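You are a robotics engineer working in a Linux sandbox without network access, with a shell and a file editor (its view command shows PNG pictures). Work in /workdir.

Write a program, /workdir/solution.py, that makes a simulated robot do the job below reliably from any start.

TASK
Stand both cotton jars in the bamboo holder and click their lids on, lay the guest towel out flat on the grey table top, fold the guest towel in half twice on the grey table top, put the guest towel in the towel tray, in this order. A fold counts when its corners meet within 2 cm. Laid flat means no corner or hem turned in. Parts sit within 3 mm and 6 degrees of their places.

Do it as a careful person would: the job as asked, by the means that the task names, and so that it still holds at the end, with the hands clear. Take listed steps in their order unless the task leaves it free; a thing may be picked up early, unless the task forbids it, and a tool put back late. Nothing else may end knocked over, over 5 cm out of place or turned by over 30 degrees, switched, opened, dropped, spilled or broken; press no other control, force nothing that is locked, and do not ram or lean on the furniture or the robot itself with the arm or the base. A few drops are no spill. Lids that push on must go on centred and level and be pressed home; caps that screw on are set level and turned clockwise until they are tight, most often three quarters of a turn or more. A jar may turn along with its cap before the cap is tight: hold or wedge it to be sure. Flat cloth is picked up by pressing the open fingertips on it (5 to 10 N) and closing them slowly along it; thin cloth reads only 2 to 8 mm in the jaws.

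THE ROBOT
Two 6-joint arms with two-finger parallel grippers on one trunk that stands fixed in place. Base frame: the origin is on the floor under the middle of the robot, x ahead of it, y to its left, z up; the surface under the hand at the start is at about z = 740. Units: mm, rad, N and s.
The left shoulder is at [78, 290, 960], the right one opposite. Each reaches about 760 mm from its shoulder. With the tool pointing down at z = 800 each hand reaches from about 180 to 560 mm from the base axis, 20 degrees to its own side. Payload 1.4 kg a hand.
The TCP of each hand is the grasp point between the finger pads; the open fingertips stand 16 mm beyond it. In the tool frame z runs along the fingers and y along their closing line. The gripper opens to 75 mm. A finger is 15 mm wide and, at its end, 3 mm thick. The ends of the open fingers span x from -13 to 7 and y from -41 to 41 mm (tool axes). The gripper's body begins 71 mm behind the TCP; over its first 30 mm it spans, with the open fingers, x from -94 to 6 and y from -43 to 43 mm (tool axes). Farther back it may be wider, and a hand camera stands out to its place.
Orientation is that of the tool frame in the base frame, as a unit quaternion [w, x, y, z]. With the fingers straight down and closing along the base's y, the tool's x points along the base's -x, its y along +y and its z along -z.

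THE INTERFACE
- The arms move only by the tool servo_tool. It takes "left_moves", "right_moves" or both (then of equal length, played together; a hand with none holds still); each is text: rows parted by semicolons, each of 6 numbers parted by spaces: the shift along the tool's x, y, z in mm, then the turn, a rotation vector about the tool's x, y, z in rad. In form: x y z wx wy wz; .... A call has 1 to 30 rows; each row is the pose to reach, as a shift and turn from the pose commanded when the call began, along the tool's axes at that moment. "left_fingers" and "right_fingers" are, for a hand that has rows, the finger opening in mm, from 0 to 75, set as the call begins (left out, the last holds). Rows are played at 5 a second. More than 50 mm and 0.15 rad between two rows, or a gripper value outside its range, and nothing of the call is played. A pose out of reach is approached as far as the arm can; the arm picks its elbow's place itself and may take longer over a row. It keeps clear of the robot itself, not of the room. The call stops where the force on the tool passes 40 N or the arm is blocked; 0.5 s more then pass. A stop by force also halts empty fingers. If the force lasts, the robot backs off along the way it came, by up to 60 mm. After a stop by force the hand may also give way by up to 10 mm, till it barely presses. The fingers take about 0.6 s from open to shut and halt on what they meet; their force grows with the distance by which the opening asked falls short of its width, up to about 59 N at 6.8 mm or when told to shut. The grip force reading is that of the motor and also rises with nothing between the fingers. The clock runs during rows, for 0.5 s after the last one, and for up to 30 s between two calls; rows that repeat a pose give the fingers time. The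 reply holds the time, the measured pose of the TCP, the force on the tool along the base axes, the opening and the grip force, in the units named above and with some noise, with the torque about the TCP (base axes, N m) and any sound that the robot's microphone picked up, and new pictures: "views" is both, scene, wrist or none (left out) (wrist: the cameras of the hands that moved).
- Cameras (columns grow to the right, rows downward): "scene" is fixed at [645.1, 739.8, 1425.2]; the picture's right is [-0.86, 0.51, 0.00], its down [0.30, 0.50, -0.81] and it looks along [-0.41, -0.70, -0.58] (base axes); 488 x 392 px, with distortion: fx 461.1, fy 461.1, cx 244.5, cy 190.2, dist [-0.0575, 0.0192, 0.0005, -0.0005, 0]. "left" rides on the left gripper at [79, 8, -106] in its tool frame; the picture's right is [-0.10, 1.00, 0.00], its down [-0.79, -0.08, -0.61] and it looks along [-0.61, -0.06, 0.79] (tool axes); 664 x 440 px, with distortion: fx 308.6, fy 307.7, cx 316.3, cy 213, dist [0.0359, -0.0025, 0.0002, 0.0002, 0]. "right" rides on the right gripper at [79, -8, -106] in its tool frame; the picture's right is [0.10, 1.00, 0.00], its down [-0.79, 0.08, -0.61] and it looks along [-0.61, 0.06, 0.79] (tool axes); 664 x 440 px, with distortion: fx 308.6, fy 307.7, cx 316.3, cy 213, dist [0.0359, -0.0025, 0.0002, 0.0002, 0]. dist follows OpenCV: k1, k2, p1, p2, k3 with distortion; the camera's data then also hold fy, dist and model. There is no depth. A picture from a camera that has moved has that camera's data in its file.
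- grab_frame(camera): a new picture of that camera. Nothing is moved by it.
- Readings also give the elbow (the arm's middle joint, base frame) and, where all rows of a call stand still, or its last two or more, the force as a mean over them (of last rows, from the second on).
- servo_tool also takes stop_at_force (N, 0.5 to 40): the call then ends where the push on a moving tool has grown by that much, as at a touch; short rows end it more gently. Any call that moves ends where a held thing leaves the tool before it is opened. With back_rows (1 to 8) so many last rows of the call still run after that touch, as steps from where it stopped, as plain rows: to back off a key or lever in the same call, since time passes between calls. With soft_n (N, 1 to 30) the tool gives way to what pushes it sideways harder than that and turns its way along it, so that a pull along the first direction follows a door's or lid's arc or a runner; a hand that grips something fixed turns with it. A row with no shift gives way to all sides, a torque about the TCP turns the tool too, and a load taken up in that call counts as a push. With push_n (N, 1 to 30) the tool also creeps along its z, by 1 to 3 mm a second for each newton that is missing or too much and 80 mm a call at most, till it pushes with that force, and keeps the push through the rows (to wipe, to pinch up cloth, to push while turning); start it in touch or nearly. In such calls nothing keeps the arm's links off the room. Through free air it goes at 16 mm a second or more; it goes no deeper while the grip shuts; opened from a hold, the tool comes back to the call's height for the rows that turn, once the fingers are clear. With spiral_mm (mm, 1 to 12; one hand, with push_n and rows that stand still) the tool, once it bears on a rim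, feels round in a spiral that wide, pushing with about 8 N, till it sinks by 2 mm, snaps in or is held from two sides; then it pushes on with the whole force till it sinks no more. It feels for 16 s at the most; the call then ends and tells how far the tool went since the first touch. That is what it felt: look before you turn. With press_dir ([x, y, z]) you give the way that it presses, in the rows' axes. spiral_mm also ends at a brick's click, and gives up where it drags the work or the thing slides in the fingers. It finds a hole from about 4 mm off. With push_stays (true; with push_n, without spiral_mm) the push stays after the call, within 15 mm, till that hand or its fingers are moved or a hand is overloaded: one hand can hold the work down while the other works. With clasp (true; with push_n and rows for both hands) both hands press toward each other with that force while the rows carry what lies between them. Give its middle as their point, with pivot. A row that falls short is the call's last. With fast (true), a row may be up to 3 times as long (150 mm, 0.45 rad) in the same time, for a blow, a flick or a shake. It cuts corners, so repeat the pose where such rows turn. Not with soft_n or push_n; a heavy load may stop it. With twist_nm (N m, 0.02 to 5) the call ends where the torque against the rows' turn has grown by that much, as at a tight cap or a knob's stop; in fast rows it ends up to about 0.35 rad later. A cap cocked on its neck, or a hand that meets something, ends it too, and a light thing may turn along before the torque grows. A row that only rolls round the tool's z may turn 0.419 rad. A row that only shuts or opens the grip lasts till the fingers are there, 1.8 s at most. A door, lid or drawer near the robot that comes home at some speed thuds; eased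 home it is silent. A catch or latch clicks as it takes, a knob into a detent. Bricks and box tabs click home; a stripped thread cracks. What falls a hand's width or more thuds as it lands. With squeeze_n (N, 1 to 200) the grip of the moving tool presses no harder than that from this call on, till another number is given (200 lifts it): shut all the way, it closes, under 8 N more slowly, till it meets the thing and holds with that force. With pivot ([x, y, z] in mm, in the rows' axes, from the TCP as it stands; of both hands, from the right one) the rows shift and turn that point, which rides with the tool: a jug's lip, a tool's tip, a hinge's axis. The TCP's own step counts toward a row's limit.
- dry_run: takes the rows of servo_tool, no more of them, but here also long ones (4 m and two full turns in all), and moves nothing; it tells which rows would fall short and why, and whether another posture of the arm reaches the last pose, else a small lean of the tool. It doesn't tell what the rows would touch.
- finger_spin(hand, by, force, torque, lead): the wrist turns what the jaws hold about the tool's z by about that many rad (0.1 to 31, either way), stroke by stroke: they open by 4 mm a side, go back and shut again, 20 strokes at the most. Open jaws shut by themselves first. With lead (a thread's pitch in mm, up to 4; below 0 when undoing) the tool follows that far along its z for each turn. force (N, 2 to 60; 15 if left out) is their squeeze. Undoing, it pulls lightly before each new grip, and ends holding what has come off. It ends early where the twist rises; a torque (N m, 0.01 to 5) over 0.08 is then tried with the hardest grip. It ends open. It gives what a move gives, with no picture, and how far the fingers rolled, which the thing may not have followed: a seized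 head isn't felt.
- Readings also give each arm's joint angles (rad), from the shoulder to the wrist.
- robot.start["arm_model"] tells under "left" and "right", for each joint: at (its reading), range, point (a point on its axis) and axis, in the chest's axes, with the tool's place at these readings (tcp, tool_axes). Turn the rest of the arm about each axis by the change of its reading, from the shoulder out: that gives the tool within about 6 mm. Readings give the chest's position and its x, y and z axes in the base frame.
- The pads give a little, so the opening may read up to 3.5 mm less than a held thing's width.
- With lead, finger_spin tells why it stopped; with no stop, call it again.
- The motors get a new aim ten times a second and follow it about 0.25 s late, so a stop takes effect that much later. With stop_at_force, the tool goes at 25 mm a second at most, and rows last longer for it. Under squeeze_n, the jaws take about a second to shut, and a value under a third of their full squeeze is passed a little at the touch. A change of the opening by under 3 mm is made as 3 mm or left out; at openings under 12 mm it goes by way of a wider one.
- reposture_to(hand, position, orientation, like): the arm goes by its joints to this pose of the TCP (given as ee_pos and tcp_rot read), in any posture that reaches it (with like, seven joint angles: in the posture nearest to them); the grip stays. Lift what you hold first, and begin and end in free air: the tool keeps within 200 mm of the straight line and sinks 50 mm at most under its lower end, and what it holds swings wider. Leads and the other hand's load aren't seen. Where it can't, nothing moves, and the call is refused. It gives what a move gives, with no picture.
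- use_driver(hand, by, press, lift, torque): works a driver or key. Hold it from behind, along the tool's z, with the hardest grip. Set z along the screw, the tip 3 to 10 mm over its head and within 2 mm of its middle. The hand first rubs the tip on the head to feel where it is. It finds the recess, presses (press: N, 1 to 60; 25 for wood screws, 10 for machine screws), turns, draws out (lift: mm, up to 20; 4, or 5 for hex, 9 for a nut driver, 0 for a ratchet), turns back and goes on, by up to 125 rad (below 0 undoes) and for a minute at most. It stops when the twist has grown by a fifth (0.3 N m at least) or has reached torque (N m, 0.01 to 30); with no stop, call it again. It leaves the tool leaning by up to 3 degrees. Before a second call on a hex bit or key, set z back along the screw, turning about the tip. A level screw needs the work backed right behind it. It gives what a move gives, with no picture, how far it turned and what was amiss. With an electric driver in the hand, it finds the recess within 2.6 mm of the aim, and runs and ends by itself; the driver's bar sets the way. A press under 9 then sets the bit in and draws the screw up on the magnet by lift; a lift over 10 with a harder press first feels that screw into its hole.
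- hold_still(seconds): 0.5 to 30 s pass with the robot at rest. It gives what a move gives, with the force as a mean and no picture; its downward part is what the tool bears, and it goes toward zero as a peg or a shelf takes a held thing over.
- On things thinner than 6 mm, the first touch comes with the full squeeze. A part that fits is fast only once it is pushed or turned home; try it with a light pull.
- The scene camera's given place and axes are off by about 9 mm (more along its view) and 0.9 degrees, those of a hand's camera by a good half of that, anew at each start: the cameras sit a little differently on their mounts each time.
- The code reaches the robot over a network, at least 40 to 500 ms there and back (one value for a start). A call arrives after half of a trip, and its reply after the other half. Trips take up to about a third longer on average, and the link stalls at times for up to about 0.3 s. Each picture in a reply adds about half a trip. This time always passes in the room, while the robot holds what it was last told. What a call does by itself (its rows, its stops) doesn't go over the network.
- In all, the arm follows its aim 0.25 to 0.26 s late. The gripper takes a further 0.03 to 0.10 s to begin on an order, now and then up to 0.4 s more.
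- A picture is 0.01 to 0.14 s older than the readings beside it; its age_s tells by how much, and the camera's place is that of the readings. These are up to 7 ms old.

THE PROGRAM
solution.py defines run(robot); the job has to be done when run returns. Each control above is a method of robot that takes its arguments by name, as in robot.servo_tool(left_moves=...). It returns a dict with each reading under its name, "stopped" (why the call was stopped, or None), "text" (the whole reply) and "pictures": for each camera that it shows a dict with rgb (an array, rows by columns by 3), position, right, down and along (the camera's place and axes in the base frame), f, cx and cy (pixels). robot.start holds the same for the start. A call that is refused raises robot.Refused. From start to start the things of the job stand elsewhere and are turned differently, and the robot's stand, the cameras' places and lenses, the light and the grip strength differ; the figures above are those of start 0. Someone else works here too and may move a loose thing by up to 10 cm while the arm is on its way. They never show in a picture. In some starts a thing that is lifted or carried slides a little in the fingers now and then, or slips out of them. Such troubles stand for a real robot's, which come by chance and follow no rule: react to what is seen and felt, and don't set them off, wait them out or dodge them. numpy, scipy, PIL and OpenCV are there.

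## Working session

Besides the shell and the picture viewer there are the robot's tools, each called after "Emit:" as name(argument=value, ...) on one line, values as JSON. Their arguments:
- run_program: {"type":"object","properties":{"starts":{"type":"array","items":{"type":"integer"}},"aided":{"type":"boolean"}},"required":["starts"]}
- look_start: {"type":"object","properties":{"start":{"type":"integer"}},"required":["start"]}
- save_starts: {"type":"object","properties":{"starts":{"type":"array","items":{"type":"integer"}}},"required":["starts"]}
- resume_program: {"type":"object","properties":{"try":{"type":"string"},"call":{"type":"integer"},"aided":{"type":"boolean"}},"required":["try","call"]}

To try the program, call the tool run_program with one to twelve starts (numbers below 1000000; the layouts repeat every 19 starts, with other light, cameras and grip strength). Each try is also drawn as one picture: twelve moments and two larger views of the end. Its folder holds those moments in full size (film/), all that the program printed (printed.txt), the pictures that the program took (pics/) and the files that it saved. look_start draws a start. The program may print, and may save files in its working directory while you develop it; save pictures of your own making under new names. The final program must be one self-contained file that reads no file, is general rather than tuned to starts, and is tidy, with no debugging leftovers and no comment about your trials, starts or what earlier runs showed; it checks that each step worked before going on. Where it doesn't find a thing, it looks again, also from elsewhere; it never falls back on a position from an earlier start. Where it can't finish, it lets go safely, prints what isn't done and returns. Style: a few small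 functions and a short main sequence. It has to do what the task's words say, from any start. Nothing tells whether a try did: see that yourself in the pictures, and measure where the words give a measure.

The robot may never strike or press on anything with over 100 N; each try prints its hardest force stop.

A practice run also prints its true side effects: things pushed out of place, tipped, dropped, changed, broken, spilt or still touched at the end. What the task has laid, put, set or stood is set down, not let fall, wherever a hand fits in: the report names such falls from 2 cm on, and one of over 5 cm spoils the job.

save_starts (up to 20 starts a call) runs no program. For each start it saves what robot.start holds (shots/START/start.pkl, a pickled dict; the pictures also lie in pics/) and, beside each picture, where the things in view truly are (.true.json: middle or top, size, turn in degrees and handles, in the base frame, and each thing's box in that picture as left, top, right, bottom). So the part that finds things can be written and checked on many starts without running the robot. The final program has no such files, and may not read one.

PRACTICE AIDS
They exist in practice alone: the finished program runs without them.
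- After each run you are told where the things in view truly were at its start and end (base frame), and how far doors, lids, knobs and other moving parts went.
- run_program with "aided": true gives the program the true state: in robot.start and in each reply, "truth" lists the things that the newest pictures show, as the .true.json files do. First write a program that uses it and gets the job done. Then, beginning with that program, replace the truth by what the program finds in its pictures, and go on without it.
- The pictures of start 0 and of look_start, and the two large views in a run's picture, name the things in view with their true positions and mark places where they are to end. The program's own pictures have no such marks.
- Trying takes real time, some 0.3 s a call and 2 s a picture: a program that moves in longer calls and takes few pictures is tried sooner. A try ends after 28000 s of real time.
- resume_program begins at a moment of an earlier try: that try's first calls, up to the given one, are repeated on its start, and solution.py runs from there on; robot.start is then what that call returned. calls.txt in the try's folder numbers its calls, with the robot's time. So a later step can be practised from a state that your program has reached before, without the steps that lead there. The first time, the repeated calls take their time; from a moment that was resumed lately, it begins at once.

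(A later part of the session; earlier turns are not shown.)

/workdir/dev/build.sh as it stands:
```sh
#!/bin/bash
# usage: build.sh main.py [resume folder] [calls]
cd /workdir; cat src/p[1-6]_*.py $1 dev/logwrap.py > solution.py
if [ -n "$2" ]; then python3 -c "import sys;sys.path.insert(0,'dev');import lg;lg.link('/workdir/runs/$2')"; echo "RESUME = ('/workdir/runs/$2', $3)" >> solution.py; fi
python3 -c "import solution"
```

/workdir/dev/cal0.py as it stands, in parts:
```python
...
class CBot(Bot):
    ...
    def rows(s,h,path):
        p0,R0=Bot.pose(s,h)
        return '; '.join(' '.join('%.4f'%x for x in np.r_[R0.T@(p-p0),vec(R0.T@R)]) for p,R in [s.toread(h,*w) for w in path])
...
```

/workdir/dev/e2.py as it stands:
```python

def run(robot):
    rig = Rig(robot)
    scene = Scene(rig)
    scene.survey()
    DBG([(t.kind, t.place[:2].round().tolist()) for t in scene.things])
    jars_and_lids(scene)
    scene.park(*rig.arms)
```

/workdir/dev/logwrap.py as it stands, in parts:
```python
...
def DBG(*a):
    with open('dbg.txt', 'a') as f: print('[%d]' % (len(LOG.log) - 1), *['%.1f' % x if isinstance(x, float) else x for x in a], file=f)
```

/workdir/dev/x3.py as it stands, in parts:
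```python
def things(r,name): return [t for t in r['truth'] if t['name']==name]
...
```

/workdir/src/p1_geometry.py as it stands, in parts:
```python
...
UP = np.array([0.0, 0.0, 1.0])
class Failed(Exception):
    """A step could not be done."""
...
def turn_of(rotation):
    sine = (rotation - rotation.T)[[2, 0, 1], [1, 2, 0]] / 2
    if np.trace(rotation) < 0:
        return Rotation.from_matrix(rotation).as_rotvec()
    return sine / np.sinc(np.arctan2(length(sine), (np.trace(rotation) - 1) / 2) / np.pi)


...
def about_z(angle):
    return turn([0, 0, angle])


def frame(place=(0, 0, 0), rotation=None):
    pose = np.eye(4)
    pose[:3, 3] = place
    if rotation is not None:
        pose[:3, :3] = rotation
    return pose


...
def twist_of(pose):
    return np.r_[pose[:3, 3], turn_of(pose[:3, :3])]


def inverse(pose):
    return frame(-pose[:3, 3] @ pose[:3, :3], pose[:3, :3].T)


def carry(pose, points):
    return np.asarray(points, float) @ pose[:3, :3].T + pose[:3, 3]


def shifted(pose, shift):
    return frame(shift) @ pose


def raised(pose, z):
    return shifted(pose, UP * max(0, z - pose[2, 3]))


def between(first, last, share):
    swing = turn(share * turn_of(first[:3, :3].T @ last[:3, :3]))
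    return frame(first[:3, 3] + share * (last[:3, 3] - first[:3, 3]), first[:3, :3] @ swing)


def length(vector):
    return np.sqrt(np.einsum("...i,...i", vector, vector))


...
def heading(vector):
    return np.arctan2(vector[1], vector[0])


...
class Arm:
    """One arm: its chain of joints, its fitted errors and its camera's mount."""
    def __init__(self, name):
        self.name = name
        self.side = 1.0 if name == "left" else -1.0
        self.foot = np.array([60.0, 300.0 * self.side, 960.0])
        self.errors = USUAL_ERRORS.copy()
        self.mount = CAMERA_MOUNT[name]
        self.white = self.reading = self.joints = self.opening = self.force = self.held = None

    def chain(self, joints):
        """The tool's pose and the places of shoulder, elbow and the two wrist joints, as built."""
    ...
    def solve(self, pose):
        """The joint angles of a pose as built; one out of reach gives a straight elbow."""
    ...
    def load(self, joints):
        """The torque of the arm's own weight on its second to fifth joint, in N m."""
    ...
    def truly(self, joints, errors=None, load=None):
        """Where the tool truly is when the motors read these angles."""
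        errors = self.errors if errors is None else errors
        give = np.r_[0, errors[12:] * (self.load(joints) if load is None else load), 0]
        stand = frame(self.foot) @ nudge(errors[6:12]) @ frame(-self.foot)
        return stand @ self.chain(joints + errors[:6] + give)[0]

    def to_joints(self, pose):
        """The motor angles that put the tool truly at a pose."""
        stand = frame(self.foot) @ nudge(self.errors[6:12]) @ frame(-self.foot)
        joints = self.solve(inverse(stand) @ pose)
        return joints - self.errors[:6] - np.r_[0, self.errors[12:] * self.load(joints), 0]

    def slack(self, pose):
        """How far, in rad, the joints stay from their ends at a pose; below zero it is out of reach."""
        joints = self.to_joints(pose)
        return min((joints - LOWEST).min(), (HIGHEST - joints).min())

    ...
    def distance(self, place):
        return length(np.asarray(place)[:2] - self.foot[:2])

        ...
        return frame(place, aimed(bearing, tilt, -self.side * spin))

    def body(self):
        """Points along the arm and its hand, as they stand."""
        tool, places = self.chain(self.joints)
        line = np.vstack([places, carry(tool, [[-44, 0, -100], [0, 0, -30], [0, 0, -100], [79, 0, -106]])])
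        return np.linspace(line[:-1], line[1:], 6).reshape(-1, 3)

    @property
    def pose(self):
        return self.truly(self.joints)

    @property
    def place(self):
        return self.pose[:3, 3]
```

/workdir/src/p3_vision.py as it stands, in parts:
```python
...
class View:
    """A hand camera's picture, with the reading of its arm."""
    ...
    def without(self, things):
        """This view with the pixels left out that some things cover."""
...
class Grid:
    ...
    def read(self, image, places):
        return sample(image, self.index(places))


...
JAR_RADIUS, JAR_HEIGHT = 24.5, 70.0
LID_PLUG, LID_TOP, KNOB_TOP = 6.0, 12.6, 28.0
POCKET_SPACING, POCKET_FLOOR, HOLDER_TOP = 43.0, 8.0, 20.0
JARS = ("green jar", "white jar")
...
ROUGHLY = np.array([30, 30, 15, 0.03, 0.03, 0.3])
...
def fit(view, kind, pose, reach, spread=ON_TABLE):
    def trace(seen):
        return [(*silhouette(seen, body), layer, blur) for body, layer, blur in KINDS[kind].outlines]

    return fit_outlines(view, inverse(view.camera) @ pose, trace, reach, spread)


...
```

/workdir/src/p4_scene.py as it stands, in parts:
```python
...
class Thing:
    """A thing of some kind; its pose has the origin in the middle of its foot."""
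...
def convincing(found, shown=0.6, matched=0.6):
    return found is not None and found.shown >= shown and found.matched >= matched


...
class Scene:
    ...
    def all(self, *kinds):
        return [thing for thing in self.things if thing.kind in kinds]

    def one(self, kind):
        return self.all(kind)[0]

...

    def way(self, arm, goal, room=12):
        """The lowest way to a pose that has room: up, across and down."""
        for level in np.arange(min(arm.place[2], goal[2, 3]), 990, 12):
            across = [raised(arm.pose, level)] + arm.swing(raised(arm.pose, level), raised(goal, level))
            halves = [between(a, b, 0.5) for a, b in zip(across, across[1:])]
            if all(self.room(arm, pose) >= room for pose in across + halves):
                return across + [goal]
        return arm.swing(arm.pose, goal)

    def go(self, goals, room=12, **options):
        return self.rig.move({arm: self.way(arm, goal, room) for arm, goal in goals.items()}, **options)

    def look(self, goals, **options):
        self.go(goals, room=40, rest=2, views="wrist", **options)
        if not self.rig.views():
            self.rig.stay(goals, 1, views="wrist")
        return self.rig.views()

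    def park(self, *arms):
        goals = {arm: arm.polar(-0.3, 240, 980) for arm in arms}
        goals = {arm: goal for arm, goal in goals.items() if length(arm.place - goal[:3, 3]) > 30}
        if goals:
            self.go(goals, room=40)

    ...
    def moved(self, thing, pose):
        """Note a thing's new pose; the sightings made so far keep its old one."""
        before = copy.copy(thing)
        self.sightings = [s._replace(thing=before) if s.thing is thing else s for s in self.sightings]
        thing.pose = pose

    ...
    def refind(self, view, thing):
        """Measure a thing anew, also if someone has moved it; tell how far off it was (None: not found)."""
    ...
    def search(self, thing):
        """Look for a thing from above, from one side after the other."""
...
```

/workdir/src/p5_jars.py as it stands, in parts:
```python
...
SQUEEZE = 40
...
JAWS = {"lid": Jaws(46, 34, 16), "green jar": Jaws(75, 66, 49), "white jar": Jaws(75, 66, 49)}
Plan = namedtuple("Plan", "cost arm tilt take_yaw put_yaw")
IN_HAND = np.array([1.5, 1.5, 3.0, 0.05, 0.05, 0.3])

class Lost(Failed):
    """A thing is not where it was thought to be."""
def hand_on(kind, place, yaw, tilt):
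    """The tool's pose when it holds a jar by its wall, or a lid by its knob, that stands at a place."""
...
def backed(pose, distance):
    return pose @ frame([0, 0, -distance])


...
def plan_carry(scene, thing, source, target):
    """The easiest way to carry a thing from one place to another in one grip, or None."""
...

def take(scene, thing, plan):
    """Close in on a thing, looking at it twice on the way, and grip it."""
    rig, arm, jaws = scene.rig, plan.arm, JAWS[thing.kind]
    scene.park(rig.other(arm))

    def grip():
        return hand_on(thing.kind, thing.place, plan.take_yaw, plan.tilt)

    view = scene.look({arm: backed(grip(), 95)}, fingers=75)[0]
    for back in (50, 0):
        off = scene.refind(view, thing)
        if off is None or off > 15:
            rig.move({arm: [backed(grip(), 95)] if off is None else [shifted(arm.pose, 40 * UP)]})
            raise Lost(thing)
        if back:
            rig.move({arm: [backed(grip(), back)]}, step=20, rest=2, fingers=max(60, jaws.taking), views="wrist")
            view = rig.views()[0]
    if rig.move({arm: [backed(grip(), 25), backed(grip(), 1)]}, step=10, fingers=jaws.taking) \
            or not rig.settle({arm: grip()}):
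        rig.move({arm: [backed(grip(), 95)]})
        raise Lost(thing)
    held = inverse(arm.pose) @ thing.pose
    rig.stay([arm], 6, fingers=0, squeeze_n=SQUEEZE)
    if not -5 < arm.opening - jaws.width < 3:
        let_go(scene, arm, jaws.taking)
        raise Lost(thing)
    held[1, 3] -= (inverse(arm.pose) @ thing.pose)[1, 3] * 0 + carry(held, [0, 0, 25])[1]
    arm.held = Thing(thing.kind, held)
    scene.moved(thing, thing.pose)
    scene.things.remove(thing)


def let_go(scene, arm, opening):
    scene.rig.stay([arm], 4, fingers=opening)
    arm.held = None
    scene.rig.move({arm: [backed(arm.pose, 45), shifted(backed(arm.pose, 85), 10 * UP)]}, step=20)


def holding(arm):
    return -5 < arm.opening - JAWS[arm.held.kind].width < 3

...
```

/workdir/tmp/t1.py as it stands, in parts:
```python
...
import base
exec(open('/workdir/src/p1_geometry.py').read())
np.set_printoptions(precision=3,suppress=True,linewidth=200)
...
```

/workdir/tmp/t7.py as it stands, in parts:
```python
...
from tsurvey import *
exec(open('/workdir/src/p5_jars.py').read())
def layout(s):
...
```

```bash
cd /workdir; python3 - <<'E'
import re
p='src/p1_geometry.py';s=open(p).read()
s=s.replace("""        self.white = self.reading = self.joints = self.opening = self.force = self.held = None
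""","""        self.white = self.reading = self.joints = self.opening = self.force = self.held = self.order = None
        self.calls = 0
""")
s=s.replace("""    @property
    def place(self):
        return self.pose[:3, 3]
""","""    @property
    def place(self):
        return self.pose[:3, 3]

    @property
    def aim(self):
        \"\"\"The pose that the arm was last told to take.\"\"\"
        return self.truly(self.solve(self.order))

    def built(self, pose):
        \"\"\"What the arm reads when it truly is at a pose.\"\"\"
        return self.chain(self.to_joints(pose))[0]
""")
s=s.replace("""        joints = self.solve(inverse(stand) @ pose)
        return joints - self.errors[:6] - np.r_[0, self.errors[12:] * self.load(joints), 0]
""","""        joints = self.solve(inverse(stand) @ pose) - self.errors[:6]
        return joints - np.r_[0, self.errors[12:] * self.load(joints), 0]
""")
open(p,'w').write(s)
E
cat > src/p2_motion.py <<'E'


# ---------------------------------------------------------------- moving

ROW_SHIFT, ROW_TURN = 45.0, 0.13


def rows_between(first, last, step):
    shift = length(last[:3, 3] - first[:3, 3])
    swing = length(turn_of(first[:3, :3].T @ last[:3, :3]))
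    return int(np.ceil(max(1, shift / step, swing / ROW_TURN)))


class Rig:
    """The robot, commanded in true poses."""

    def __init__(self, robot):
        self.robot = robot
        self.arms = (Arm("left"), Arm("right"))
        self.note(robot.start)
        for arm in self.arms:
            arm.order = arm.reading

    def other(self, arm):
        return self.arms[arm is self.arms[0]]

    def note(self, reply):
        self.reply = reply
        for arm in self.arms:
            w, x, y, z = reply[arm.name + "_tcp_rot"]
            arm.reading = frame(reply[arm.name + "_ee_pos"], Rotation.from_quat([x, y, z, w]).as_matrix())
            arm.joints = arm.solve(arm.reading)
            arm.opening = reply[arm.name + "_opening"]
            arm.force = np.array(reply[arm.name + "_ft_force"])

    def send(self, rows, fingers=None, **options):
        """Play {arm: [pose from the last order, ...]} in one call; tell why it stopped early, if it did."""
        for arm, poses in rows.items():
            options[arm.name + "_moves"] = "; ".join(" ".join("%.4f" % v for v in twist_of(p)) for p in poses)
            if fingers is not None:
                options[arm.name + "_fingers"] = fingers
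        self.note(self.robot.servo_tool(**options))
        stopped = self.reply["stopped"] or next((key for key in self.reply if "out of reach" in key), None)
        for arm, poses in rows.items():
            # The standing order is not told: after a stop or a push it is the reading, and near it otherwise.
            arm.calls = 1 if stopped or "push_n" in options else min(arm.calls + 1, 6)
            arm.order = between(arm.order @ poses[-1], arm.reading, 1 / arm.calls)
        return stopped

    def play(self, steps, views=None, **options):
        """Play {arm: [pose, ...]}, a row for each pose."""
        count = len(next(iter(steps.values())))
        for begin in range(0, count, 30):
            if views and begin + 30 >= count:
                options["views"] = views
            stopped = self.send({arm: [inverse(arm.order) @ arm.built(pose) for pose in poses[begin:begin + 30]]
                                 for arm, poses in steps.items()}, **options)
            if stopped:
                return stopped
        return None

    def move(self, ways, step=ROW_SHIFT, rest=0, **options):
        """Move in straight lines through {arm: [pose, ...]}, both arms in time, and rest so many rows."""
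        steps = {arm: [arm.aim] for arm in ways}
        for index in range(max(len(way) for way in ways.values())):
            goals = {arm: way[min(index, len(way) - 1)] for arm, way in ways.items()}
            count = max(rows_between(steps[arm][-1], goal, step) for arm, goal in goals.items())
            for arm, goal in goals.items():
                steps[arm] += [between(steps[arm][-1], goal, (k + 1) / count) for k in range(count)]
        return self.play({arm: poses[1:] + poses[-1:] * rest for arm, poses in steps.items()}, **options)

    def stay(self, arms, rows, **options):
        return self.send({arm: [np.eye(4)] * rows for arm in arms}, **options)

    def press(self, arm, force, rows, **options):
        """Push straight down with a force."""
        return self.stay([arm], rows, push_n=force, press_dir=(-UP @ arm.pose[:3, :3]).round(4).tolist(), **options)

    def views(self):
        """The hand cameras' pictures in the last reply."""
        pictures = self.reply["pictures"]
        return [View(arm, pictures[arm.name], self.other(arm).body()) for arm in self.arms if arm.name in pictures]
E
python3 - <<'E'
p='/workdir/src/p4_scene.py';s=open(p).read()
old=s[s.index("    def way(self, arm, goal, room=12):"):s.index("    def go(self")]
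new='''    def way(self, arm, goal, room=12):
        """The lowest way to a pose that has room, or else the one with most room: up, across and down."""
        start, best = arm.aim, (-np.inf, None)
        room = min(room, max(12, min(self.room(arm, start), self.room(arm, goal)) - 5))
        for level in np.arange(min(start[2, 3], goal[2, 3]), max(start[2, 3], goal[2, 3], 980) + 12, 12):
            across = [raised(start, level)] + arm.swing(raised(start, level), raised(goal, level))
            halves = [between(a, b, 0.5) for a, b in zip(across, across[1:])]
            least = min(min(self.room(arm, pose), 1000 * arm.slack(pose)) for pose in across[1:-1] + halves)
            if least >= room:
                return across + [goal]
            best = max(best, (least, across), key=lambda way: way[0])
        return best[1] + [goal]

'''
s=s.replace(old,new)
s=s.replace("    def look(self, goals, **options):\n        self.go(goals, room=40, rest=2, views=\"wrist\", **options)","    def look(self, goals, **options):\n        self.go(goals, room=40, rest=2, views=\"wrist\", **options)")
open(p,'w').write(s)

p='/workdir/src/p5_jars.py';s=open(p).read()
s=s[:s.index("def take(scene")]
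s=s.replace("IN_HAND = np.array([1.5, 1.5, 3.0, 0.05, 0.05, 0.3])","IN_HAND = np.array([3.0, 3.0, 3.0, 0.01, 0.01, 0.3])")
s+='''def take(scene, thing, plan):
    """Close in on a thing, looking at it twice on the way, and grip it."""
    rig, arm, jaws = scene.rig, plan.arm, JAWS[thing.kind]
    scene.park(rig.other(arm))

    def grip():
        return hand_on(thing.kind, thing.place, plan.take_yaw, plan.tilt)

    view = scene.look({arm: backed(grip(), 95)}, fingers=75)[0]
    for back in (50, 0):
        off = scene.refind(view, thing)
        DBG("take", thing.kind, back, off, thing.place)
        if off is None or off > 15:
            rig.move({arm: [shifted(backed(arm.pose, 45 - 0.9 * back), 15 * UP)]})
            raise Lost(thing)
        if back:
            rig.move({arm: [backed(grip(), back)]}, step=20, rest=2, fingers=max(60, jaws.taking), views="wrist")
            view = rig.views()[0]
    stopped = rig.move({arm: [backed(grip(), back) for back in (30, 20, 12, 8, 4, 2, 0)]}, step=10, fingers=jaws.taking)
    DBG("at grip", stopped, twist_of(inverse(grip()) @ arm.pose)[:3])
    held = inverse(arm.pose) @ thing.pose
    if not stopped:
        rig.stay([arm], 6, fingers=0, squeeze_n=SQUEEZE)
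    if stopped or not -5 < arm.opening - jaws.width < 3:
        let_go(scene, arm, jaws.taking)
        raise Lost(thing)
    held[1, 3] = 0
    arm.held = Thing(thing.kind, held)
    scene.moved(thing, thing.pose)
    scene.things.remove(thing)


def let_go(scene, arm, opening):
    scene.rig.stay([arm], 4, fingers=opening)
    arm.held = None
    scene.rig.move({arm: [backed(arm.pose, 45), shifted(backed(arm.pose, 85), 10 * UP)]}, step=20, rest=1, views="wrist")


def holding(arm):
    return -5 < arm.opening - JAWS[arm.held.kind].width < 3


def see_held(view):
    """Measure how the held thing sits in the fingers: it may have slid. Tell whether it was seen."""
    arm = view.arm
    fits = [fit(view, arm.held.kind, arm.pose @ frame([0, 0, slid]) @ arm.held.pose, 10, IN_HAND) for slid in (0, 6, 12)]
    fits = [found for found in fits if convincing(found, 0.25, 0.5)]
    if fits:
        best = max(fits, key=lambda found: found.matched)
        DBG("held", arm.held.kind, (arm.mount @ best.seen - arm.held.pose)[:3, 3], 57 * twist_of(inverse(arm.held.pose) @ arm.mount @ best.seen)[3:], "%.2f %.2f" % (best.shown, best.matched))
        arm.held.pose = arm.mount @ best.seen
    return bool(fits)


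def upright_at(arm, place, yaw):
    """The tool's pose that stands what it holds upright at a place."""
    tool = inverse(arm.held.pose)
    return frame(place, about_z(yaw - heading(tool[:, 1]) + np.pi / 2)) @ tool


def over_place(arm, place):
    """How far the held thing's foot is above a place."""
    return (arm.pose @ arm.held.pose)[2, 3] - place[2]


def bring(scene, arm, support, target, yaw):
    """Carry the held thing close to its place, and measure its support and the grip there."""
    rig = scene.rig
    for _ in range(4):
        goal = upright_at(arm, target(), yaw)
        hovers = [shifted(backed(goal, back), up * UP) for back, up in ((65, 0), (50, 22), (30, 40), (0, 50))]
        hover = next((pose for pose in hovers if scene.room(arm, pose) > 10), hovers[-1])
        scene.go({arm: hover}, rest=2, views="wrist")
        if not holding(arm) or not rig.views():
            return False
        view = rig.views()[0]
        if not see_held(view):
            DBG("held unseen")
        off = scene.refind(view.without([Thing(arm.held.kind, arm.pose @ arm.held.pose)]), support)
        DBG("support", support.kind, off, support.place)
        if off is None:
            scene.search(support)
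        elif off < 10:
            return True
    return False


def lower(scene, arm, place, yaw, depth):
    """Lower the held thing into a hole of some depth; feel round for the hole if it meets the rim."""
    rig = scene.rig
    over = upright_at(arm, place + (depth + 7) * UP, yaw)
    rig.move({arm: [raised(over, (arm.place[2] + over[2, 3]) / 2), over]}, step=12)
    if not holding(arm):
        return False
    stopped = rig.move({arm: [upright_at(arm, place - UP, yaw)]}, step=3)
    DBG("down", stopped, (arm.pose @ arm.held.pose)[:3, 3] - place, arm.force, NEWS())
    rig.press(arm, 8, 4)
    DBG("press", (arm.pose @ arm.held.pose)[:3, 3] - place, arm.force, NEWS())
    if over_place(arm, place) > depth - 2:
        rig.press(arm, 10, 4, spiral_mm=5)
        DBG("spiral", (arm.pose @ arm.held.pose)[:3, 3] - place, arm.force, NEWS())
    return True


def pockets(scene):
    return carry(scene.one("holder").pose, [[x, 0, POCKET_FLOOR] for x in (-POCKET_SPACING, POCKET_SPACING)])


def nearest(places, place):
    return min(places, key=lambda p: length(p[:2] - place[:2]))


def set_down(scene, thing, arm, place):
    """Let go of a thing at a place; tell whether it is then seen there."""
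    let_go(scene, arm, JAWS[thing.kind].leaving)
    thing.pose = frame(place)
    scene.things.append(thing)
    for view in scene.rig.views():
        f = fit(view, thing.kind, thing.pose, 8, ROUGHLY)
        DBG("set", thing.kind, f and ((view.camera @ f.seen)[:3, 3] - place, 57 * (view.camera @ f.seen)[:2, 2], "%.2f %.2f" % (f.shown, f.matched)))


def dropped(scene, thing, arm):
    DBG("dropped", thing.kind, arm.opening, NEWS())
    raise Failed("dropped")


def stand_jar(scene, jar, pocket, plan):
    arm = plan.arm
    take(scene, jar, plan)

    def target():
        return nearest(pockets(scene), pocket)

    if not (bring(scene, arm, scene.one("holder"), target, plan.put_yaw)
            and lower(scene, arm, target(), plan.put_yaw, HOLDER_TOP - POCKET_FLOOR)):
        dropped(scene, jar, arm)
    set_down(scene, jar, arm, target())


def click_lid(scene, lid, jar, plan):
    rig, arm = scene.rig, plan.arm
    take(scene, lid, plan)

    def target():
        return jar.place + UP * (JAR_HEIGHT - LID_PLUG)

    if not (bring(scene, arm, jar, target, plan.put_yaw) and lower(scene, arm, target(), plan.put_yaw, LID_PLUG + 2)):
        dropped(scene, lid, arm)
    for push in (15, 22, 30):
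        rig.press(arm, push, 5)
        DBG("push", push, (arm.pose @ arm.held.pose)[:3, 3] - target(), arm.force, NEWS())
    set_down(scene, lid, arm, target())


def far_first(scene, places):
    return sorted(places, key=lambda p: -min(arm.distance(p) for arm in scene.rig.arms))


def persist(scene, step):
    for _ in range(5):
        try:
            return step()
        except Lost as lost:
            DBG("lost")
            scene.search(lost.args[0])
    raise Failed("gave up")


def jars_and_lids(scene):
    loose = scene.all(*JARS)
    for pocket in far_first(scene, pockets(scene)):
        def step():
            plan, jar = min(((plan_carry(scene, j, j.place, pocket), j) for j in loose), key=lambda x: x[0].cost if x[0] else 99)
            DBG("PLAN", jar.kind, plan.arm.name, np.degrees(plan[2:]))
            stand_jar(scene, jar, pocket, plan)
            loose.remove(jar)
        persist(scene, step)
    loose = scene.all("lid")
    for place in far_first(scene, pockets(scene)):
        jar = min(scene.all(*JARS), key=lambda j: length(j.place - place))
        def step():
            plan, lid = min(((plan_carry(scene, l, l.place, jar.place + 64 * UP), l) for l in loose), key=lambda x: x[0].cost if x[0] else 99)
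            DBG("PLAN lid", plan.arm.name, np.degrees(plan[2:]))
            click_lid(scene, lid, jar, plan)
            loose.remove(lid)
        persist(scene, step)
'''
open(p,'w').write(s)
p='/workdir/dev/logwrap.py';s=open(p).read()
s+='''def NEWS():
    r = LOG.last
    return {k: r[k] for k in r if k not in LOG.start and k not in ('truth',) and 'mean force' not in k} or ''
'''
open(p,'w').write(s)
E
dev/build.sh dev/e2.py && echo ok
```

```text
ok
```

Emit:
run_program(starts=[0,1,2,4,11,13], aided=true)

```text
start 0: the program ran to its end; ended at 158 s after 50 calls; force stops 0; side effects: none; picture: runs/012_start0/film.png
truly, at the start (base frame, mm): bamboo holder middle [527.0, 192.0, 750.0], turned -112.0 degrees; cotton bud jar middle [230.0, 400.0, 775.0], turned 92.0 degrees; cotton pad jar middle [349.0, 171.0, 775.0], turned 56.0 degrees; bamboo lid middle [243.0, 314.0, 754.0], turned -116.0 degrees; bamboo lid middle [349.0, 297.0, 754.0], turned -87.0 degrees; guest towel middle [405.0, -76.0, 758.0], its own corners [[349.0, -105.0, 743.0], [450.0, -182.0, 743.0], [497.0, 75.0, 743.0], [314.0, -78.0, 775.0]], 33% lying open; grey table top top [538.0, -100.0, 740.0], turned -90.0 degrees; tray top [388.0, -475.0, 746.0], turned -90.0 degrees; towel tray middle [388.0, -475.0, 752.0], turned -90.0 degrees
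truly, at the end (base frame, mm): bamboo holder middle [527.0, 192.0, 750.0], turned -112.0 degrees; cotton bud jar middle [230.0, 400.0, 775.0], turned 92.0 degrees; cotton pad jar middle [544.0, 232.0, 783.0], turned 71.0 degrees; bamboo lid middle [243.0, 314.0, 754.0], turned -116.0 degrees; bamboo lid middle [349.0, 297.0, 754.0], turned -87.0 degrees; guest towel middle [405.0, -76.0, 758.0], its own corners [[349.0, -105.0, 743.0], [450.0, -182.0, 743.0], [497.0, 75.0, 743.0], [314.0, -78.0, 775.0]], 33% lying open; grey table top top [538.0, -100.0, 740.0], turned -90.0 degrees; tray top [388.0, -475.0, 746.0], turned -90.0 degrees; towel tray middle [388.0, -475.0, 752.0], turned -90.0 degrees
Traceback (most recent call last):
  File "solution.py", line 1198, in run
    try: _run(LOG)
         ~~~~^^^^^
  File "solution.py", line 1158, in run
    jars_and_lids(scene)
    ~~~~~~~~~~~~~^^^^^^^
  File "solution.py", line 1142, in jars_and_lids
    persist(scene, step)
    ~~~~~~~^^^^^^^^^^^^^
  File "solution.py", line 1131, in persist
    raise Failed("gave up")
<run_path>.Failed: gave up

calls 51 clock 158.3 real 224

start 1: the program ran to its end; ended at 193 s after 59 calls; force stops 0; side effects: none; picture: runs/012_start1/film.png
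truly, at the start (base frame, mm): bamboo holder middle [661.0, -259.0, 750.0], turned -36.0 degrees; cotton bud jar middle [356.0, -96.0, 775.0], turned 7.0 degrees; cotton pad jar middle [633.0, 7.0, 775.0], turned 111.0 degrees; bamboo lid middle [517.0, 49.0, 754.0], turned 102.0 degrees; bamboo lid middle [570.0, 180.0, 754.0], turned 22.0 degrees; guest towel middle [300.0, -327.0, 757.0], its own corners [[257.0, -285.0, 743.0], [216.0, -403.0, 743.0], [480.0, -371.0, 743.0], [268.0, -199.0, 752.0]], 37% lying open; grey table top top [380.0, -380.0, 740.0], turned -135.0 degrees; towel tray middle [9.0, -540.0, 752.0], turned -135.0 degrees
truly, at the end (base frame, mm): bamboo holder middle [753.0, -252.0, 750.0], turned -35.0 degrees; cotton bud jar middle [718.0, -227.0, 783.0], turned -19.0 degrees; cotton pad jar middle [789.0, -277.0, 783.0], turned 85.0 degrees; bamboo lid middle [789.0, -277.0, 826.0], turned 64.0 degrees; bamboo lid middle [718.0, -227.0, 826.0], turned -3.0 degrees; guest towel middle [300.0, -327.0, 757.0], its own corners [[257.0, -285.0, 743.0], [216.0, -403.0, 743.0], [480.0, -371.0, 743.0], [268.0, -199.0, 752.0]], 37% lying open; grey table top top [380.0, -380.0, 740.0], turned -135.0 degrees; towel tray middle [9.0, -540.0, 752.0], turned -135.0 degrees
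calls 60 clock 192.7 real 250

start 2: the program ran to its end; ended at 184 s after 57 calls; force stops 0; side effects: none; picture: runs/012_start2/film.png
truly, at the start (base frame, mm): bamboo holder middle [498.0, 174.0, 750.0], turned 20.0 degrees; cotton bud jar middle [340.0, 205.0, 775.0], turned 112.0 degrees; cotton pad jar middle [276.0, 378.0, 775.0], turned 85.0 degrees; bamboo lid middle [457.0, 432.0, 754.0], turned 118.0 degrees; bamboo lid middle [314.0, 112.0, 754.0], turned 47.0 degrees; guest towel middle [356.0, -110.0, 758.0], its own corners [[307.0, -137.0, 743.0], [416.0, -202.0, 743.0], [403.0, 61.0, 743.0], [247.0, -154.0, 773.0]], 33% lying open; grey table top top [538.0, -100.0, 740.0], turned -90.0 degrees; tray top [388.0, -475.0, 746.0], turned -90.0 degrees; towel tray middle [388.0, -475.0, 752.0], turned -90.0 degrees
truly, at the end (base frame, mm): bamboo holder middle [500.0, 174.0, 750.0], turned 20.0 degrees; cotton bud jar middle [541.0, 188.0, 783.0], turned 118.0 degrees; cotton pad jar middle [460.0, 159.0, 783.0], turned 47.0 degrees; bamboo lid middle [541.0, 188.0, 826.0], turned 87.0 degrees; bamboo lid middle [460.0, 159.0, 826.0], turned 64.0 degrees; guest towel middle [356.0, -110.0, 758.0], its own corners [[307.0, -137.0, 743.0], [416.0, -202.0, 743.0], [403.0, 61.0, 743.0], [247.0, -154.0, 773.0]], 33% lying open; grey table top top [538.0, -100.0, 740.0], turned -90.0 degrees; tray top [388.0, -475.0, 746.0], turned -90.0 degrees; towel tray middle [388.0, -475.0, 752.0], turned -90.0 degrees
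calls 58 clock 183.5 real 242

start 4: the program ran to its end; ended at 188 s after 61 calls; force stops 0; side effects: none; picture: runs/012_start4/film.png
truly, at the start (base frame, mm): bamboo holder middle [536.0, 234.0, 750.0], turned 49.0 degrees; cotton bud jar middle [436.0, 80.0, 775.0], turned -23.0 degrees; cotton pad jar middle [416.0, -7.0, 775.0], turned 83.0 degrees; bamboo lid middle [277.0, 77.0, 754.0], turned -22.0 degrees; bamboo lid middle [291.0, 166.0, 754.0], turned 78.0 degrees; guest towel middle [448.0, -186.0, 758.0], its own corners [[393.0, -193.0, 743.0], [462.0, -296.0, 743.0], [579.0, -62.0, 743.0], [335.0, -179.0, 771.0]], 32% lying open; grey table top top [538.0, -200.0, 740.0], turned -90.0 degrees; tray top [388.0, -575.0, 746.0], turned -90.0 degrees
truly, at the end (base frame, mm): bamboo holder middle [539.0, 234.0, 750.0], turned 49.0 degrees; cotton bud jar middle [568.0, 266.0, 783.0], turned 3.0 degrees; cotton pad jar middle [511.0, 202.0, 783.0], turned 111.0 degrees; bamboo lid middle [511.0, 202.0, 826.0], turned 40.0 degrees; bamboo lid middle [568.0, 266.0, 826.0], turned 139.0 degrees; guest towel middle [448.0, -186.0, 758.0], its own corners [[393.0, -193.0, 743.0], [462.0, -296.0, 743.0], [579.0, -62.0, 743.0], [335.0, -179.0, 771.0]], 32% lying open; grey table top top [538.0, -200.0, 740.0], turned -90.0 degrees; tray top [388.0, -575.0, 746.0], turned -90.0 degrees; towel tray middle [388.0, -575.0, 752.0], turned -90.0 degrees
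calls 62 clock 187.9 real 247

start 11: the program ran to its end; ended at 208 s after 62 calls; force stops 1, the hardest at 40 N; side effects: none; picture: runs/012_start11/film.png
truly, at the start (base frame, mm): bamboo holder middle [607.0, 335.0, 750.0], turned 56.0 degrees; cotton bud jar middle [273.0, 422.0, 775.0], turned -51.0 degrees; cotton pad jar middle [416.0, 393.0, 775.0], turned -167.0 degrees; bamboo lid middle [342.0, 190.0, 754.0], turned -106.0 degrees; bamboo lid middle [313.0, 319.0, 754.0], turned -6.0 degrees; guest towel middle [460.0, -5.0, 759.0], its own corners [[412.0, -36.0, 743.0], [526.0, -90.0, 743.0], [503.0, 169.0, 743.0], [350.0, -48.0, 770.0]], 31% lying open; grey table top top [538.0, 0.0, 740.0], turned -90.0 degrees; tray top [388.0, -375.0, 746.0], turned -90.0 degrees; towel tray middle [388.0, -375.0, 752.0], turned -90.0 degrees
truly, at the end (base frame, mm): bamboo holder middle [558.0, 327.0, 750.0], turned 77.0 degrees; cotton bud jar middle [549.0, 285.0, 783.0], turned -64.0 degrees; cotton pad jar middle [579.0, 370.0, 782.0], turned -116.0 degrees; bamboo lid middle [642.0, 373.0, 754.0], turned -56.0 degrees; bamboo lid middle [549.0, 285.0, 826.0], turned -56.0 degrees; guest towel middle [460.0, -5.0, 759.0], its own corners [[412.0, -36.0, 743.0], [526.0, -90.0, 743.0], [503.0, 169.0, 743.0], [350.0, -48.0, 770.0]], 31% lying open; grey table top top [538.0, 0.0, 740.0], turned -90.0 degrees; tray top [388.0, -375.0, 746.0], turned -90.0 degrees; towel tray middle [388.0, -375.0, 752.0], turned -90.0 degrees
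calls 63 clock 207.9 real 269

start 13: the program ran to its end; ended at 218 s after 64 calls; force stops 0; side effects: none; picture: runs/012_start13/film.png
truly, at the start (base frame, mm): bamboo holder middle [537.0, 235.0, 750.0], turned 77.0 degrees; cotton bud jar middle [445.0, 381.0, 775.0], turned -2.0 degrees; cotton pad jar middle [394.0, 156.0, 775.0], turned -144.0 degrees; bamboo lid middle [290.0, 52.0, 754.0], turned 165.0 degrees; bamboo lid middle [236.0, 148.0, 754.0], turned -130.0 degrees; guest towel middle [436.0, -98.0, 758.0], its own corners [[379.0, -95.0, 743.0], [422.0, -212.0, 743.0], [588.0, 24.0, 743.0], [330.0, -61.0, 778.0]], 36% lying open; grey table top top [538.0, -100.0, 740.0], turned -90.0 degrees; tray top [388.0, -475.0, 746.0], turned -90.0 degrees
truly, at the end (base frame, mm): bamboo holder middle [539.0, 234.0, 750.0], turned 77.0 degrees; cotton bud jar middle [529.0, 193.0, 783.0], turned -26.0 degrees; cotton pad jar middle [549.0, 276.0, 783.0], turned -125.0 degrees; bamboo lid middle [549.0, 276.0, 826.0], turned -136.0 degrees; bamboo lid middle [529.0, 193.0, 826.0], turned -56.0 degrees; guest towel middle [436.0, -98.0, 758.0], its own corners [[379.0, -95.0, 743.0], [422.0, -212.0, 743.0], [588.0, 24.0, 743.0], [330.0, -61.0, 778.0]], 36% lying open; grey table top top [538.0, -100.0, 740.0], turned -90.0 degrees; tray top [388.0, -475.0, 746.0], turned -90.0 degrees; towel tray middle [388.0, -475.0, 752.0], turned -90.0 degrees
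calls 65 clock 218.1 real 269
```

```bash
cd /workdir; for s in 0 1 11; do echo == $s; cut -c1-330 runs/012_start$s/dbg.txt; done
```

```text
== 0
[9] [('table', [556.0, -94.0]), ('holder', [543.0, 198.0]), ('tray', [407.0, -471.0]), ('lid', [257.0, 319.0]), ('lid', [364.0, 302.0]), ('green jar', [365.0, 176.0]), ('white jar', [243.0, 404.0])]
[9] PLAN green jar left [ 10.  -22.1  -7.1]
[11] take green jar 50 0.4 [365.4 176.6 740. ]
[12] take green jar 0 0.4 [365.3 177.  740. ]
[13] at grip None [-0.1 -0.5  0.4]
[15] held green jar [ 1.4 -0.  -0.4] [-0.   0.3  4.4] 0.57 0.68
[15] support holder 0.9 [543.3 197.2 740. ]
[17] down None [ 0.1  0.3 -0.4] [-0.5  0.8  1.8] {"left joints allow a turn about the tool's z of": [2.094, -2.094]}
[18] press [-0.3  0.2 -2.8] [ 6.   0.5 10.2] {"left joints allow a turn about the tool's z of": [2.094, -2.094]}
[20] set green jar (array([ 3.2,  1.1, -0.7]), array([-2.9, -0.4]), '1.00 0.81')
[20] PLAN white jar left [ 10.   29.6 -16.9]
[21] take white jar 50 0.2 [243.2 404.2 740. ]
[22] take white jar 0 0.1 [243.1 404.2 740. ]
[23] at grip left hand out of reach, approached as far as the arm can [ -0.4  -1.4 -93.8]
[25] lost
[26] PLAN white jar left [ 10.   29.5 -16.9]
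[27] take white jar 50 0.9 [243.  404.5 740. ]
[28] take white jar 0 0.3 [243.  404.2 740. ]
[29] at grip left hand out of reach, approached as far as the arm can [  0.6  -1.6 -89.5]
[31] lost
[32] PLAN white jar left [ 10.   29.5 -16.9]
[33] take white jar 50 0.6 [243.3 404.2 740. ]
[34] take white jar 0 0.2 [243.5 404.2 740. ]
[35] at grip left hand out of reach, approached as far as the arm can [  0.7   2.2 -94.7]
[37] lost
[38] PLAN white jar left [ 10.   29.4 -16.9]
[39] take white jar 50 1.2 [242.7 404.4 740. ]
[40] take white jar 0 0.2 [243.  404.6 740. ]
[41] at grip left hand out of reach, approached as far as the arm can [ -0.3  -1.1 -92.7]
[43] lost
[44] PLAN white jar left [ 10.   29.5 -16.9]
[45] take white jar 50 1.4 [242.7 404.8 740. ]
[46] take white jar 0 0.5 [242.3 404.5 740. ]
[47] at grip left hand out of reach, approached as far as the arm can [ -1.7  -2.3 -86.9]
[49] lost
== 1
[9] [('table', [370.0, -375.0]), ('holder', [650.0, -255.0]), ('lid', [557.0, 187.0]), ('lid', [504.0, 55.0]), ('green jar', [621.0, 13.0]), ('white jar', [343.0, -93.0]), ('tray', [0.0, -550.0])]
[9] PLAN green jar right [45.  29.1  1.9]
[11] take green jar 50 3.2 [618.1  13.  740. ]
[12] take green jar 0 2.5 [619.4  15.1 740. ]
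[13] at grip None [-3.5 -0.3 -1.4]
[15] held green jar [-3.9  0.1 -1.8] [0.5 0.1 2.7] 0.58 0.67
[15] support holder 1.4 [ 651.  -252.5  740. ]
[17] down None [-1.2 -0.2 -0.1] [ 1.8 -0.2  0.8] {"right joints allow a turn about the tool's z of": [1.92, -2.094]}
[18] press [ 6.3 -0.1 -1.8] [-7.8  0.6  6.9] {"right joints allow a turn about the tool's z of": [1.92, -2.094]}
[20] set green jar (array([7. , 1.4, 0.4]), array([-1.5, -0.3]), '1.00 0.53')
[20] PLAN white jar right [30.  36.2  7.2]
[21] take white jar 50 0.6 [343.7 -92.2 740. ]
[22] take white jar 0 1.4 [345.  -91.6 740. ]
[23] at grip None [ 3.   1.2 -0.8]
[25] held white jar [ 1.1 -0.4 -2.1] [ 0.1 -0.3  0.5] 0.60 0.50
[25] support holder 5.7 [ 656.6 -252.1  740. ]
[27] down None [-1.6  0.2  0.9] [ 2.1 -0.4  5.4] {"right joints allow a turn about the tool's z of": [1.92, -2.094]}
[28] press [ 1.4  1.2 -0.5] [-5.7 -1.8  6.5] {"right joints allow a turn about the tool's z of": [1.92, -2.094]}
[30] set white jar (array([4.1, 1.7, 0.3]), array([-0.9, -0.4]), '1.00 0.84')
[30] PLAN lid right [45.  38.6  2. ]
[31] take lid 50 1.2 [504.7  53.3 740. ]
[32] take lid 0 1.0 [504.  54. 740.]
[33] at grip None [-1.6  0.3  0.5]
[35] held lid [-0.2 -0.2 -1.6] [-0.2 -0.2 -2. ] 0.84 0.89
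[35] support green jar 3.2 [ 696.2 -275.8  748. ]
[37] down None [ 1.  -0.2  1.3] [ 3.4 -0.4  4.4] {"right joints allow a turn about the tool's z of": [1.92, -2.094]}
[38] press [ 7.3  0.1 -0.9] [-4.9 -0.3  6.8] {"right joints allow a turn about the tool's z of": [1.92, -2.094]}
[39] push 15 [18.5  1.2 -3.1] [-2.4 -1.  12. ] {"right joints allow a turn about the tool's z of": [1.92, -2.094]}
[40] push 22 [32.4  1.9 -6.2] [-8.4  0.  16.2] {"right joints allow a turn about the tool's z of": [1.92, -2.094]}
[41] push 30 [ 47.7   3.1 -10.6] [-7.5 -1.3 21.9] {"right joints allow a turn about the tool's z of": [1.92, -2.094], 'heard': 'snap'}
[43] set lid (array([-24.4, -10.4,   8.3]), array([2.1, 1.2]), '0.73 0.45')
[43] PLAN lid right [55.  44.4  7.5]
[44] take lid 50 1.3 [555.3 187.6 740. ]
[45] take lid 0 0.3 [555.6 187.5 740. ]
[46] at grip None [ 4.6 14.3 -7.6]
[48] held lid [ 2.8 -1.7 -1.8] [0.5 0.1 2.2] 0.84 0.82
[48] support white jar None [ 622.3 -226.5  748. ]
[50] held lid [-0.5  0.2  1.4] [ -0.2   0.3 -13.4] 0.83 0.84
[50] support white jar 2.7 [ 666.4 -227.2  748. ]
[52] down None [1.4 1.2 2.1] [ 0.  -1.   2.4] {"right joints allow a turn about the tool's z of": [1.92, -2.094]}
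[53] press [ 7.6  2.6 -0.7] [-3.8  0.   6.7] {"right joints allow a turn about the tool's z of": [1.92, -2.094]}
[54] push 15 [20.1  4.2 -2.9] [-2.8 -1.4 11.7] {"right joints allow a turn about the tool's z of": [1.92, -2.094]}
[55] push 22 [33.5  6.2 -5.4] [-4.3 -1.  15.6] {"right joints allow a turn about the tool's z of": [1.92, -2.094]}
[56] push 30 [46.   8.2 -9.2] [-7.3 -0.9 20. ] {"right joints allow a turn about the tool's z of": [1.92, -2.094], 'heard': 'snap'}
[58] set lid (array([43.8,  3.9,  1.6]), array([-0.4,  1.3]), '0.69 0.89')
== 11
[9] [('table', [532.0, 8.0]), ('holder', [597.0, 343.0]), ('tray', [385.0, -371.0]), ('lid', [333.0, 194.0]), ('lid', [302.0, 324.0]), ('green jar', [404.0, 400.0]), ('white jar', [259.0, 427.0])]
[9] PLAN green jar left [30.  16.2  8. ]
[11] take green jar 50 0.5 [403.9 399.6 740. ]
[12] take green jar 0 0.6 [404.5 399.4 740. ]
[13] at grip None [ 1.2 -0.3  0.7]
[15] held green jar [ 1.5  0.  -0.5] [0.  0.4 2.4] 0.57 0.75
[15] support holder 0.0 [596.7 342.9 740. ]
[17] down None [-0.5  0.8 -0.1] [-6.  -1.4  3.8] {"left joints allow a turn about the tool's z of": [2.094, -1.92]}
[18] press [ 4.9  0.7 -2. ] [-7.7 -0.8  8.2] {"left joints allow a turn about the tool's z of": [2.094, -1.92]}
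[20] set green jar (array([ 4.8,  1.3, -0.2]), array([-0.8, -0.6]), '1.00 0.61')
[20] PLAN white jar left [10.  32.5  0.8]
[21] take white jar 50 0.5 [259.7 427.5 740. ]
[22] take white jar 0 0.6 [260.3 427.5 740. ]
[23] at grip None [0.3 0.5 0.9]
[25] held white jar [ 3.5  0.5 -5.9] [ 0.3 -0.6 -7.1] 0.51 0.51
[25] support holder 9.6 [606.1 345.8 740. ]
[27] down None [-2.9 -0.1  3.1] [-11.8  -0.7   9.2] {"left joints allow a turn about the tool's z of": [2.094, -2.094]}
[28] press [-3.1 -0.1  3. ] [-9.  -0.3  9.8] {"left joints allow a turn about the tool's z of": [2.094, -2.094]}
[30] set white jar (array([10.8,  0. , -1.3]), array([-5.9, -0.4]), '1.00 0.18')
[30] PLAN lid left [ 30.  -51.2   8.4]
[31] take lid 50 None [333.  193.9 740. ]
[32] lost
[33] PLAN lid left [ 30.  -51.3   8.4]
[34] take lid 50 2.2 [333.  195.7 740. ]
[35] take lid 0 1.5 [332.2 194.5 740. ]
[36] at grip None [-0.1 -1.3 -0.3]
[38] held lid [ 0.4 -0.1 -1. ] [0.3 0.4 3.5] 0.80 0.87
[38] support green jar 11.8 [623.2 380.  748. ]
[39] held lid [-0.   0.  -0.2] [-0.  -0.1  0. ] 0.79 0.92
[39] support green jar 5.8 [628.9 379.5 748. ]
[41] down None [8.3 0.3 5.4] [5.8 1.5 4.7] {"left joints allow a turn about the tool's z of": [2.094, -1.92], 'stops so far': '1, the hardest at 40 N'}
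[42] press [13.9  0.8  3.9] [6.  1.5 9.3] {"left joints allow a turn about the tool's z of": [2.094, -1.92], 'stops so far': '1, the hardest at 40 N'}
[43] push 15 [22.4  2.   1.3] [-1.8  0.3 11.9] {"left joints allow a turn about the tool's z of": [2.094, -1.92], 'stops so far': '1, the hardest at 40 N'}
[44] push 22 [42.7  4.  -7.1] [-2.2  1.2 12.1] {"left joints allow a turn about the tool's z of": [2.094, -1.92], 'stops so far': '1, the hardest at 40 N'}
[45] push 30 [  9.   -1.  -59.4] [5.2 1.7 2.9] {"left joints allow a turn about the tool's z of": [2.094, -1.92], 'stops so far': '1, the hardest at 40 N'}
[47] set lid None
[47] PLAN lid left [20.  50.7  0.8]
[48] take lid 50 1.0 [301.8 323.1 740. ]
[49] take lid 0 1.1 [301.1 323.8 740. ]
[50] at grip None [ 2.   2.3 -3.5]
[52] held lid [ 0.1 -0.4 -1.3] [-0.4  0.2 -1.9] 0.76 0.91
[52] support white jar 40.7 [536.3 292.9 748. ]
[53] held lid [-0. -0.  0.] [-0.1 -0.2 -2.3] 0.75 0.91
[53] support white jar 1.3 [537.1 294.  748. ]
[55] down None [-0.5 -1.   0.8] [0.5 0.4 3. ] {"left joints allow a turn about the tool's z of": [2.094, -1.92], 'stops so far': '1, the hardest at 40 N'}
[56] press [-0.3 -0.8 -0.2] [ 3.  -0.4 10. ] {"left joints allow a turn about the tool's z of": [2.094, -1.92], 'stops so far': '1, the hardest at 40 N'}
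[57] push 15 [ 0.8 -1.6 -1.8] [ 0.  -0.1 15.2] {"left joints allow a turn about the tool's z of": [2.094, -1.92], 'stops so far': '1, the hardest at 40 N'}
[58] push 22 [ 1.1 -1.2 -4.1] [-4.1 -1.4 21.8] {"left joints allow a turn about the tool's z of": [2.094, -1.92], 'heard': 'snap', 'stops so far': '1, the hardest at 40 N'}
[59] push 30 [ 2.5 -1.2 -6.8] [-6.3  0.6 27.9] {"left joints allow a turn about the tool's z of": [2.094, -1.92], 'stops so far': '1, the hardest at 40 N'}
[61] set lid (array([ 1. , -2.5,  1. ]), array([-0.1,  0. ]), '1.00 1.00')
```

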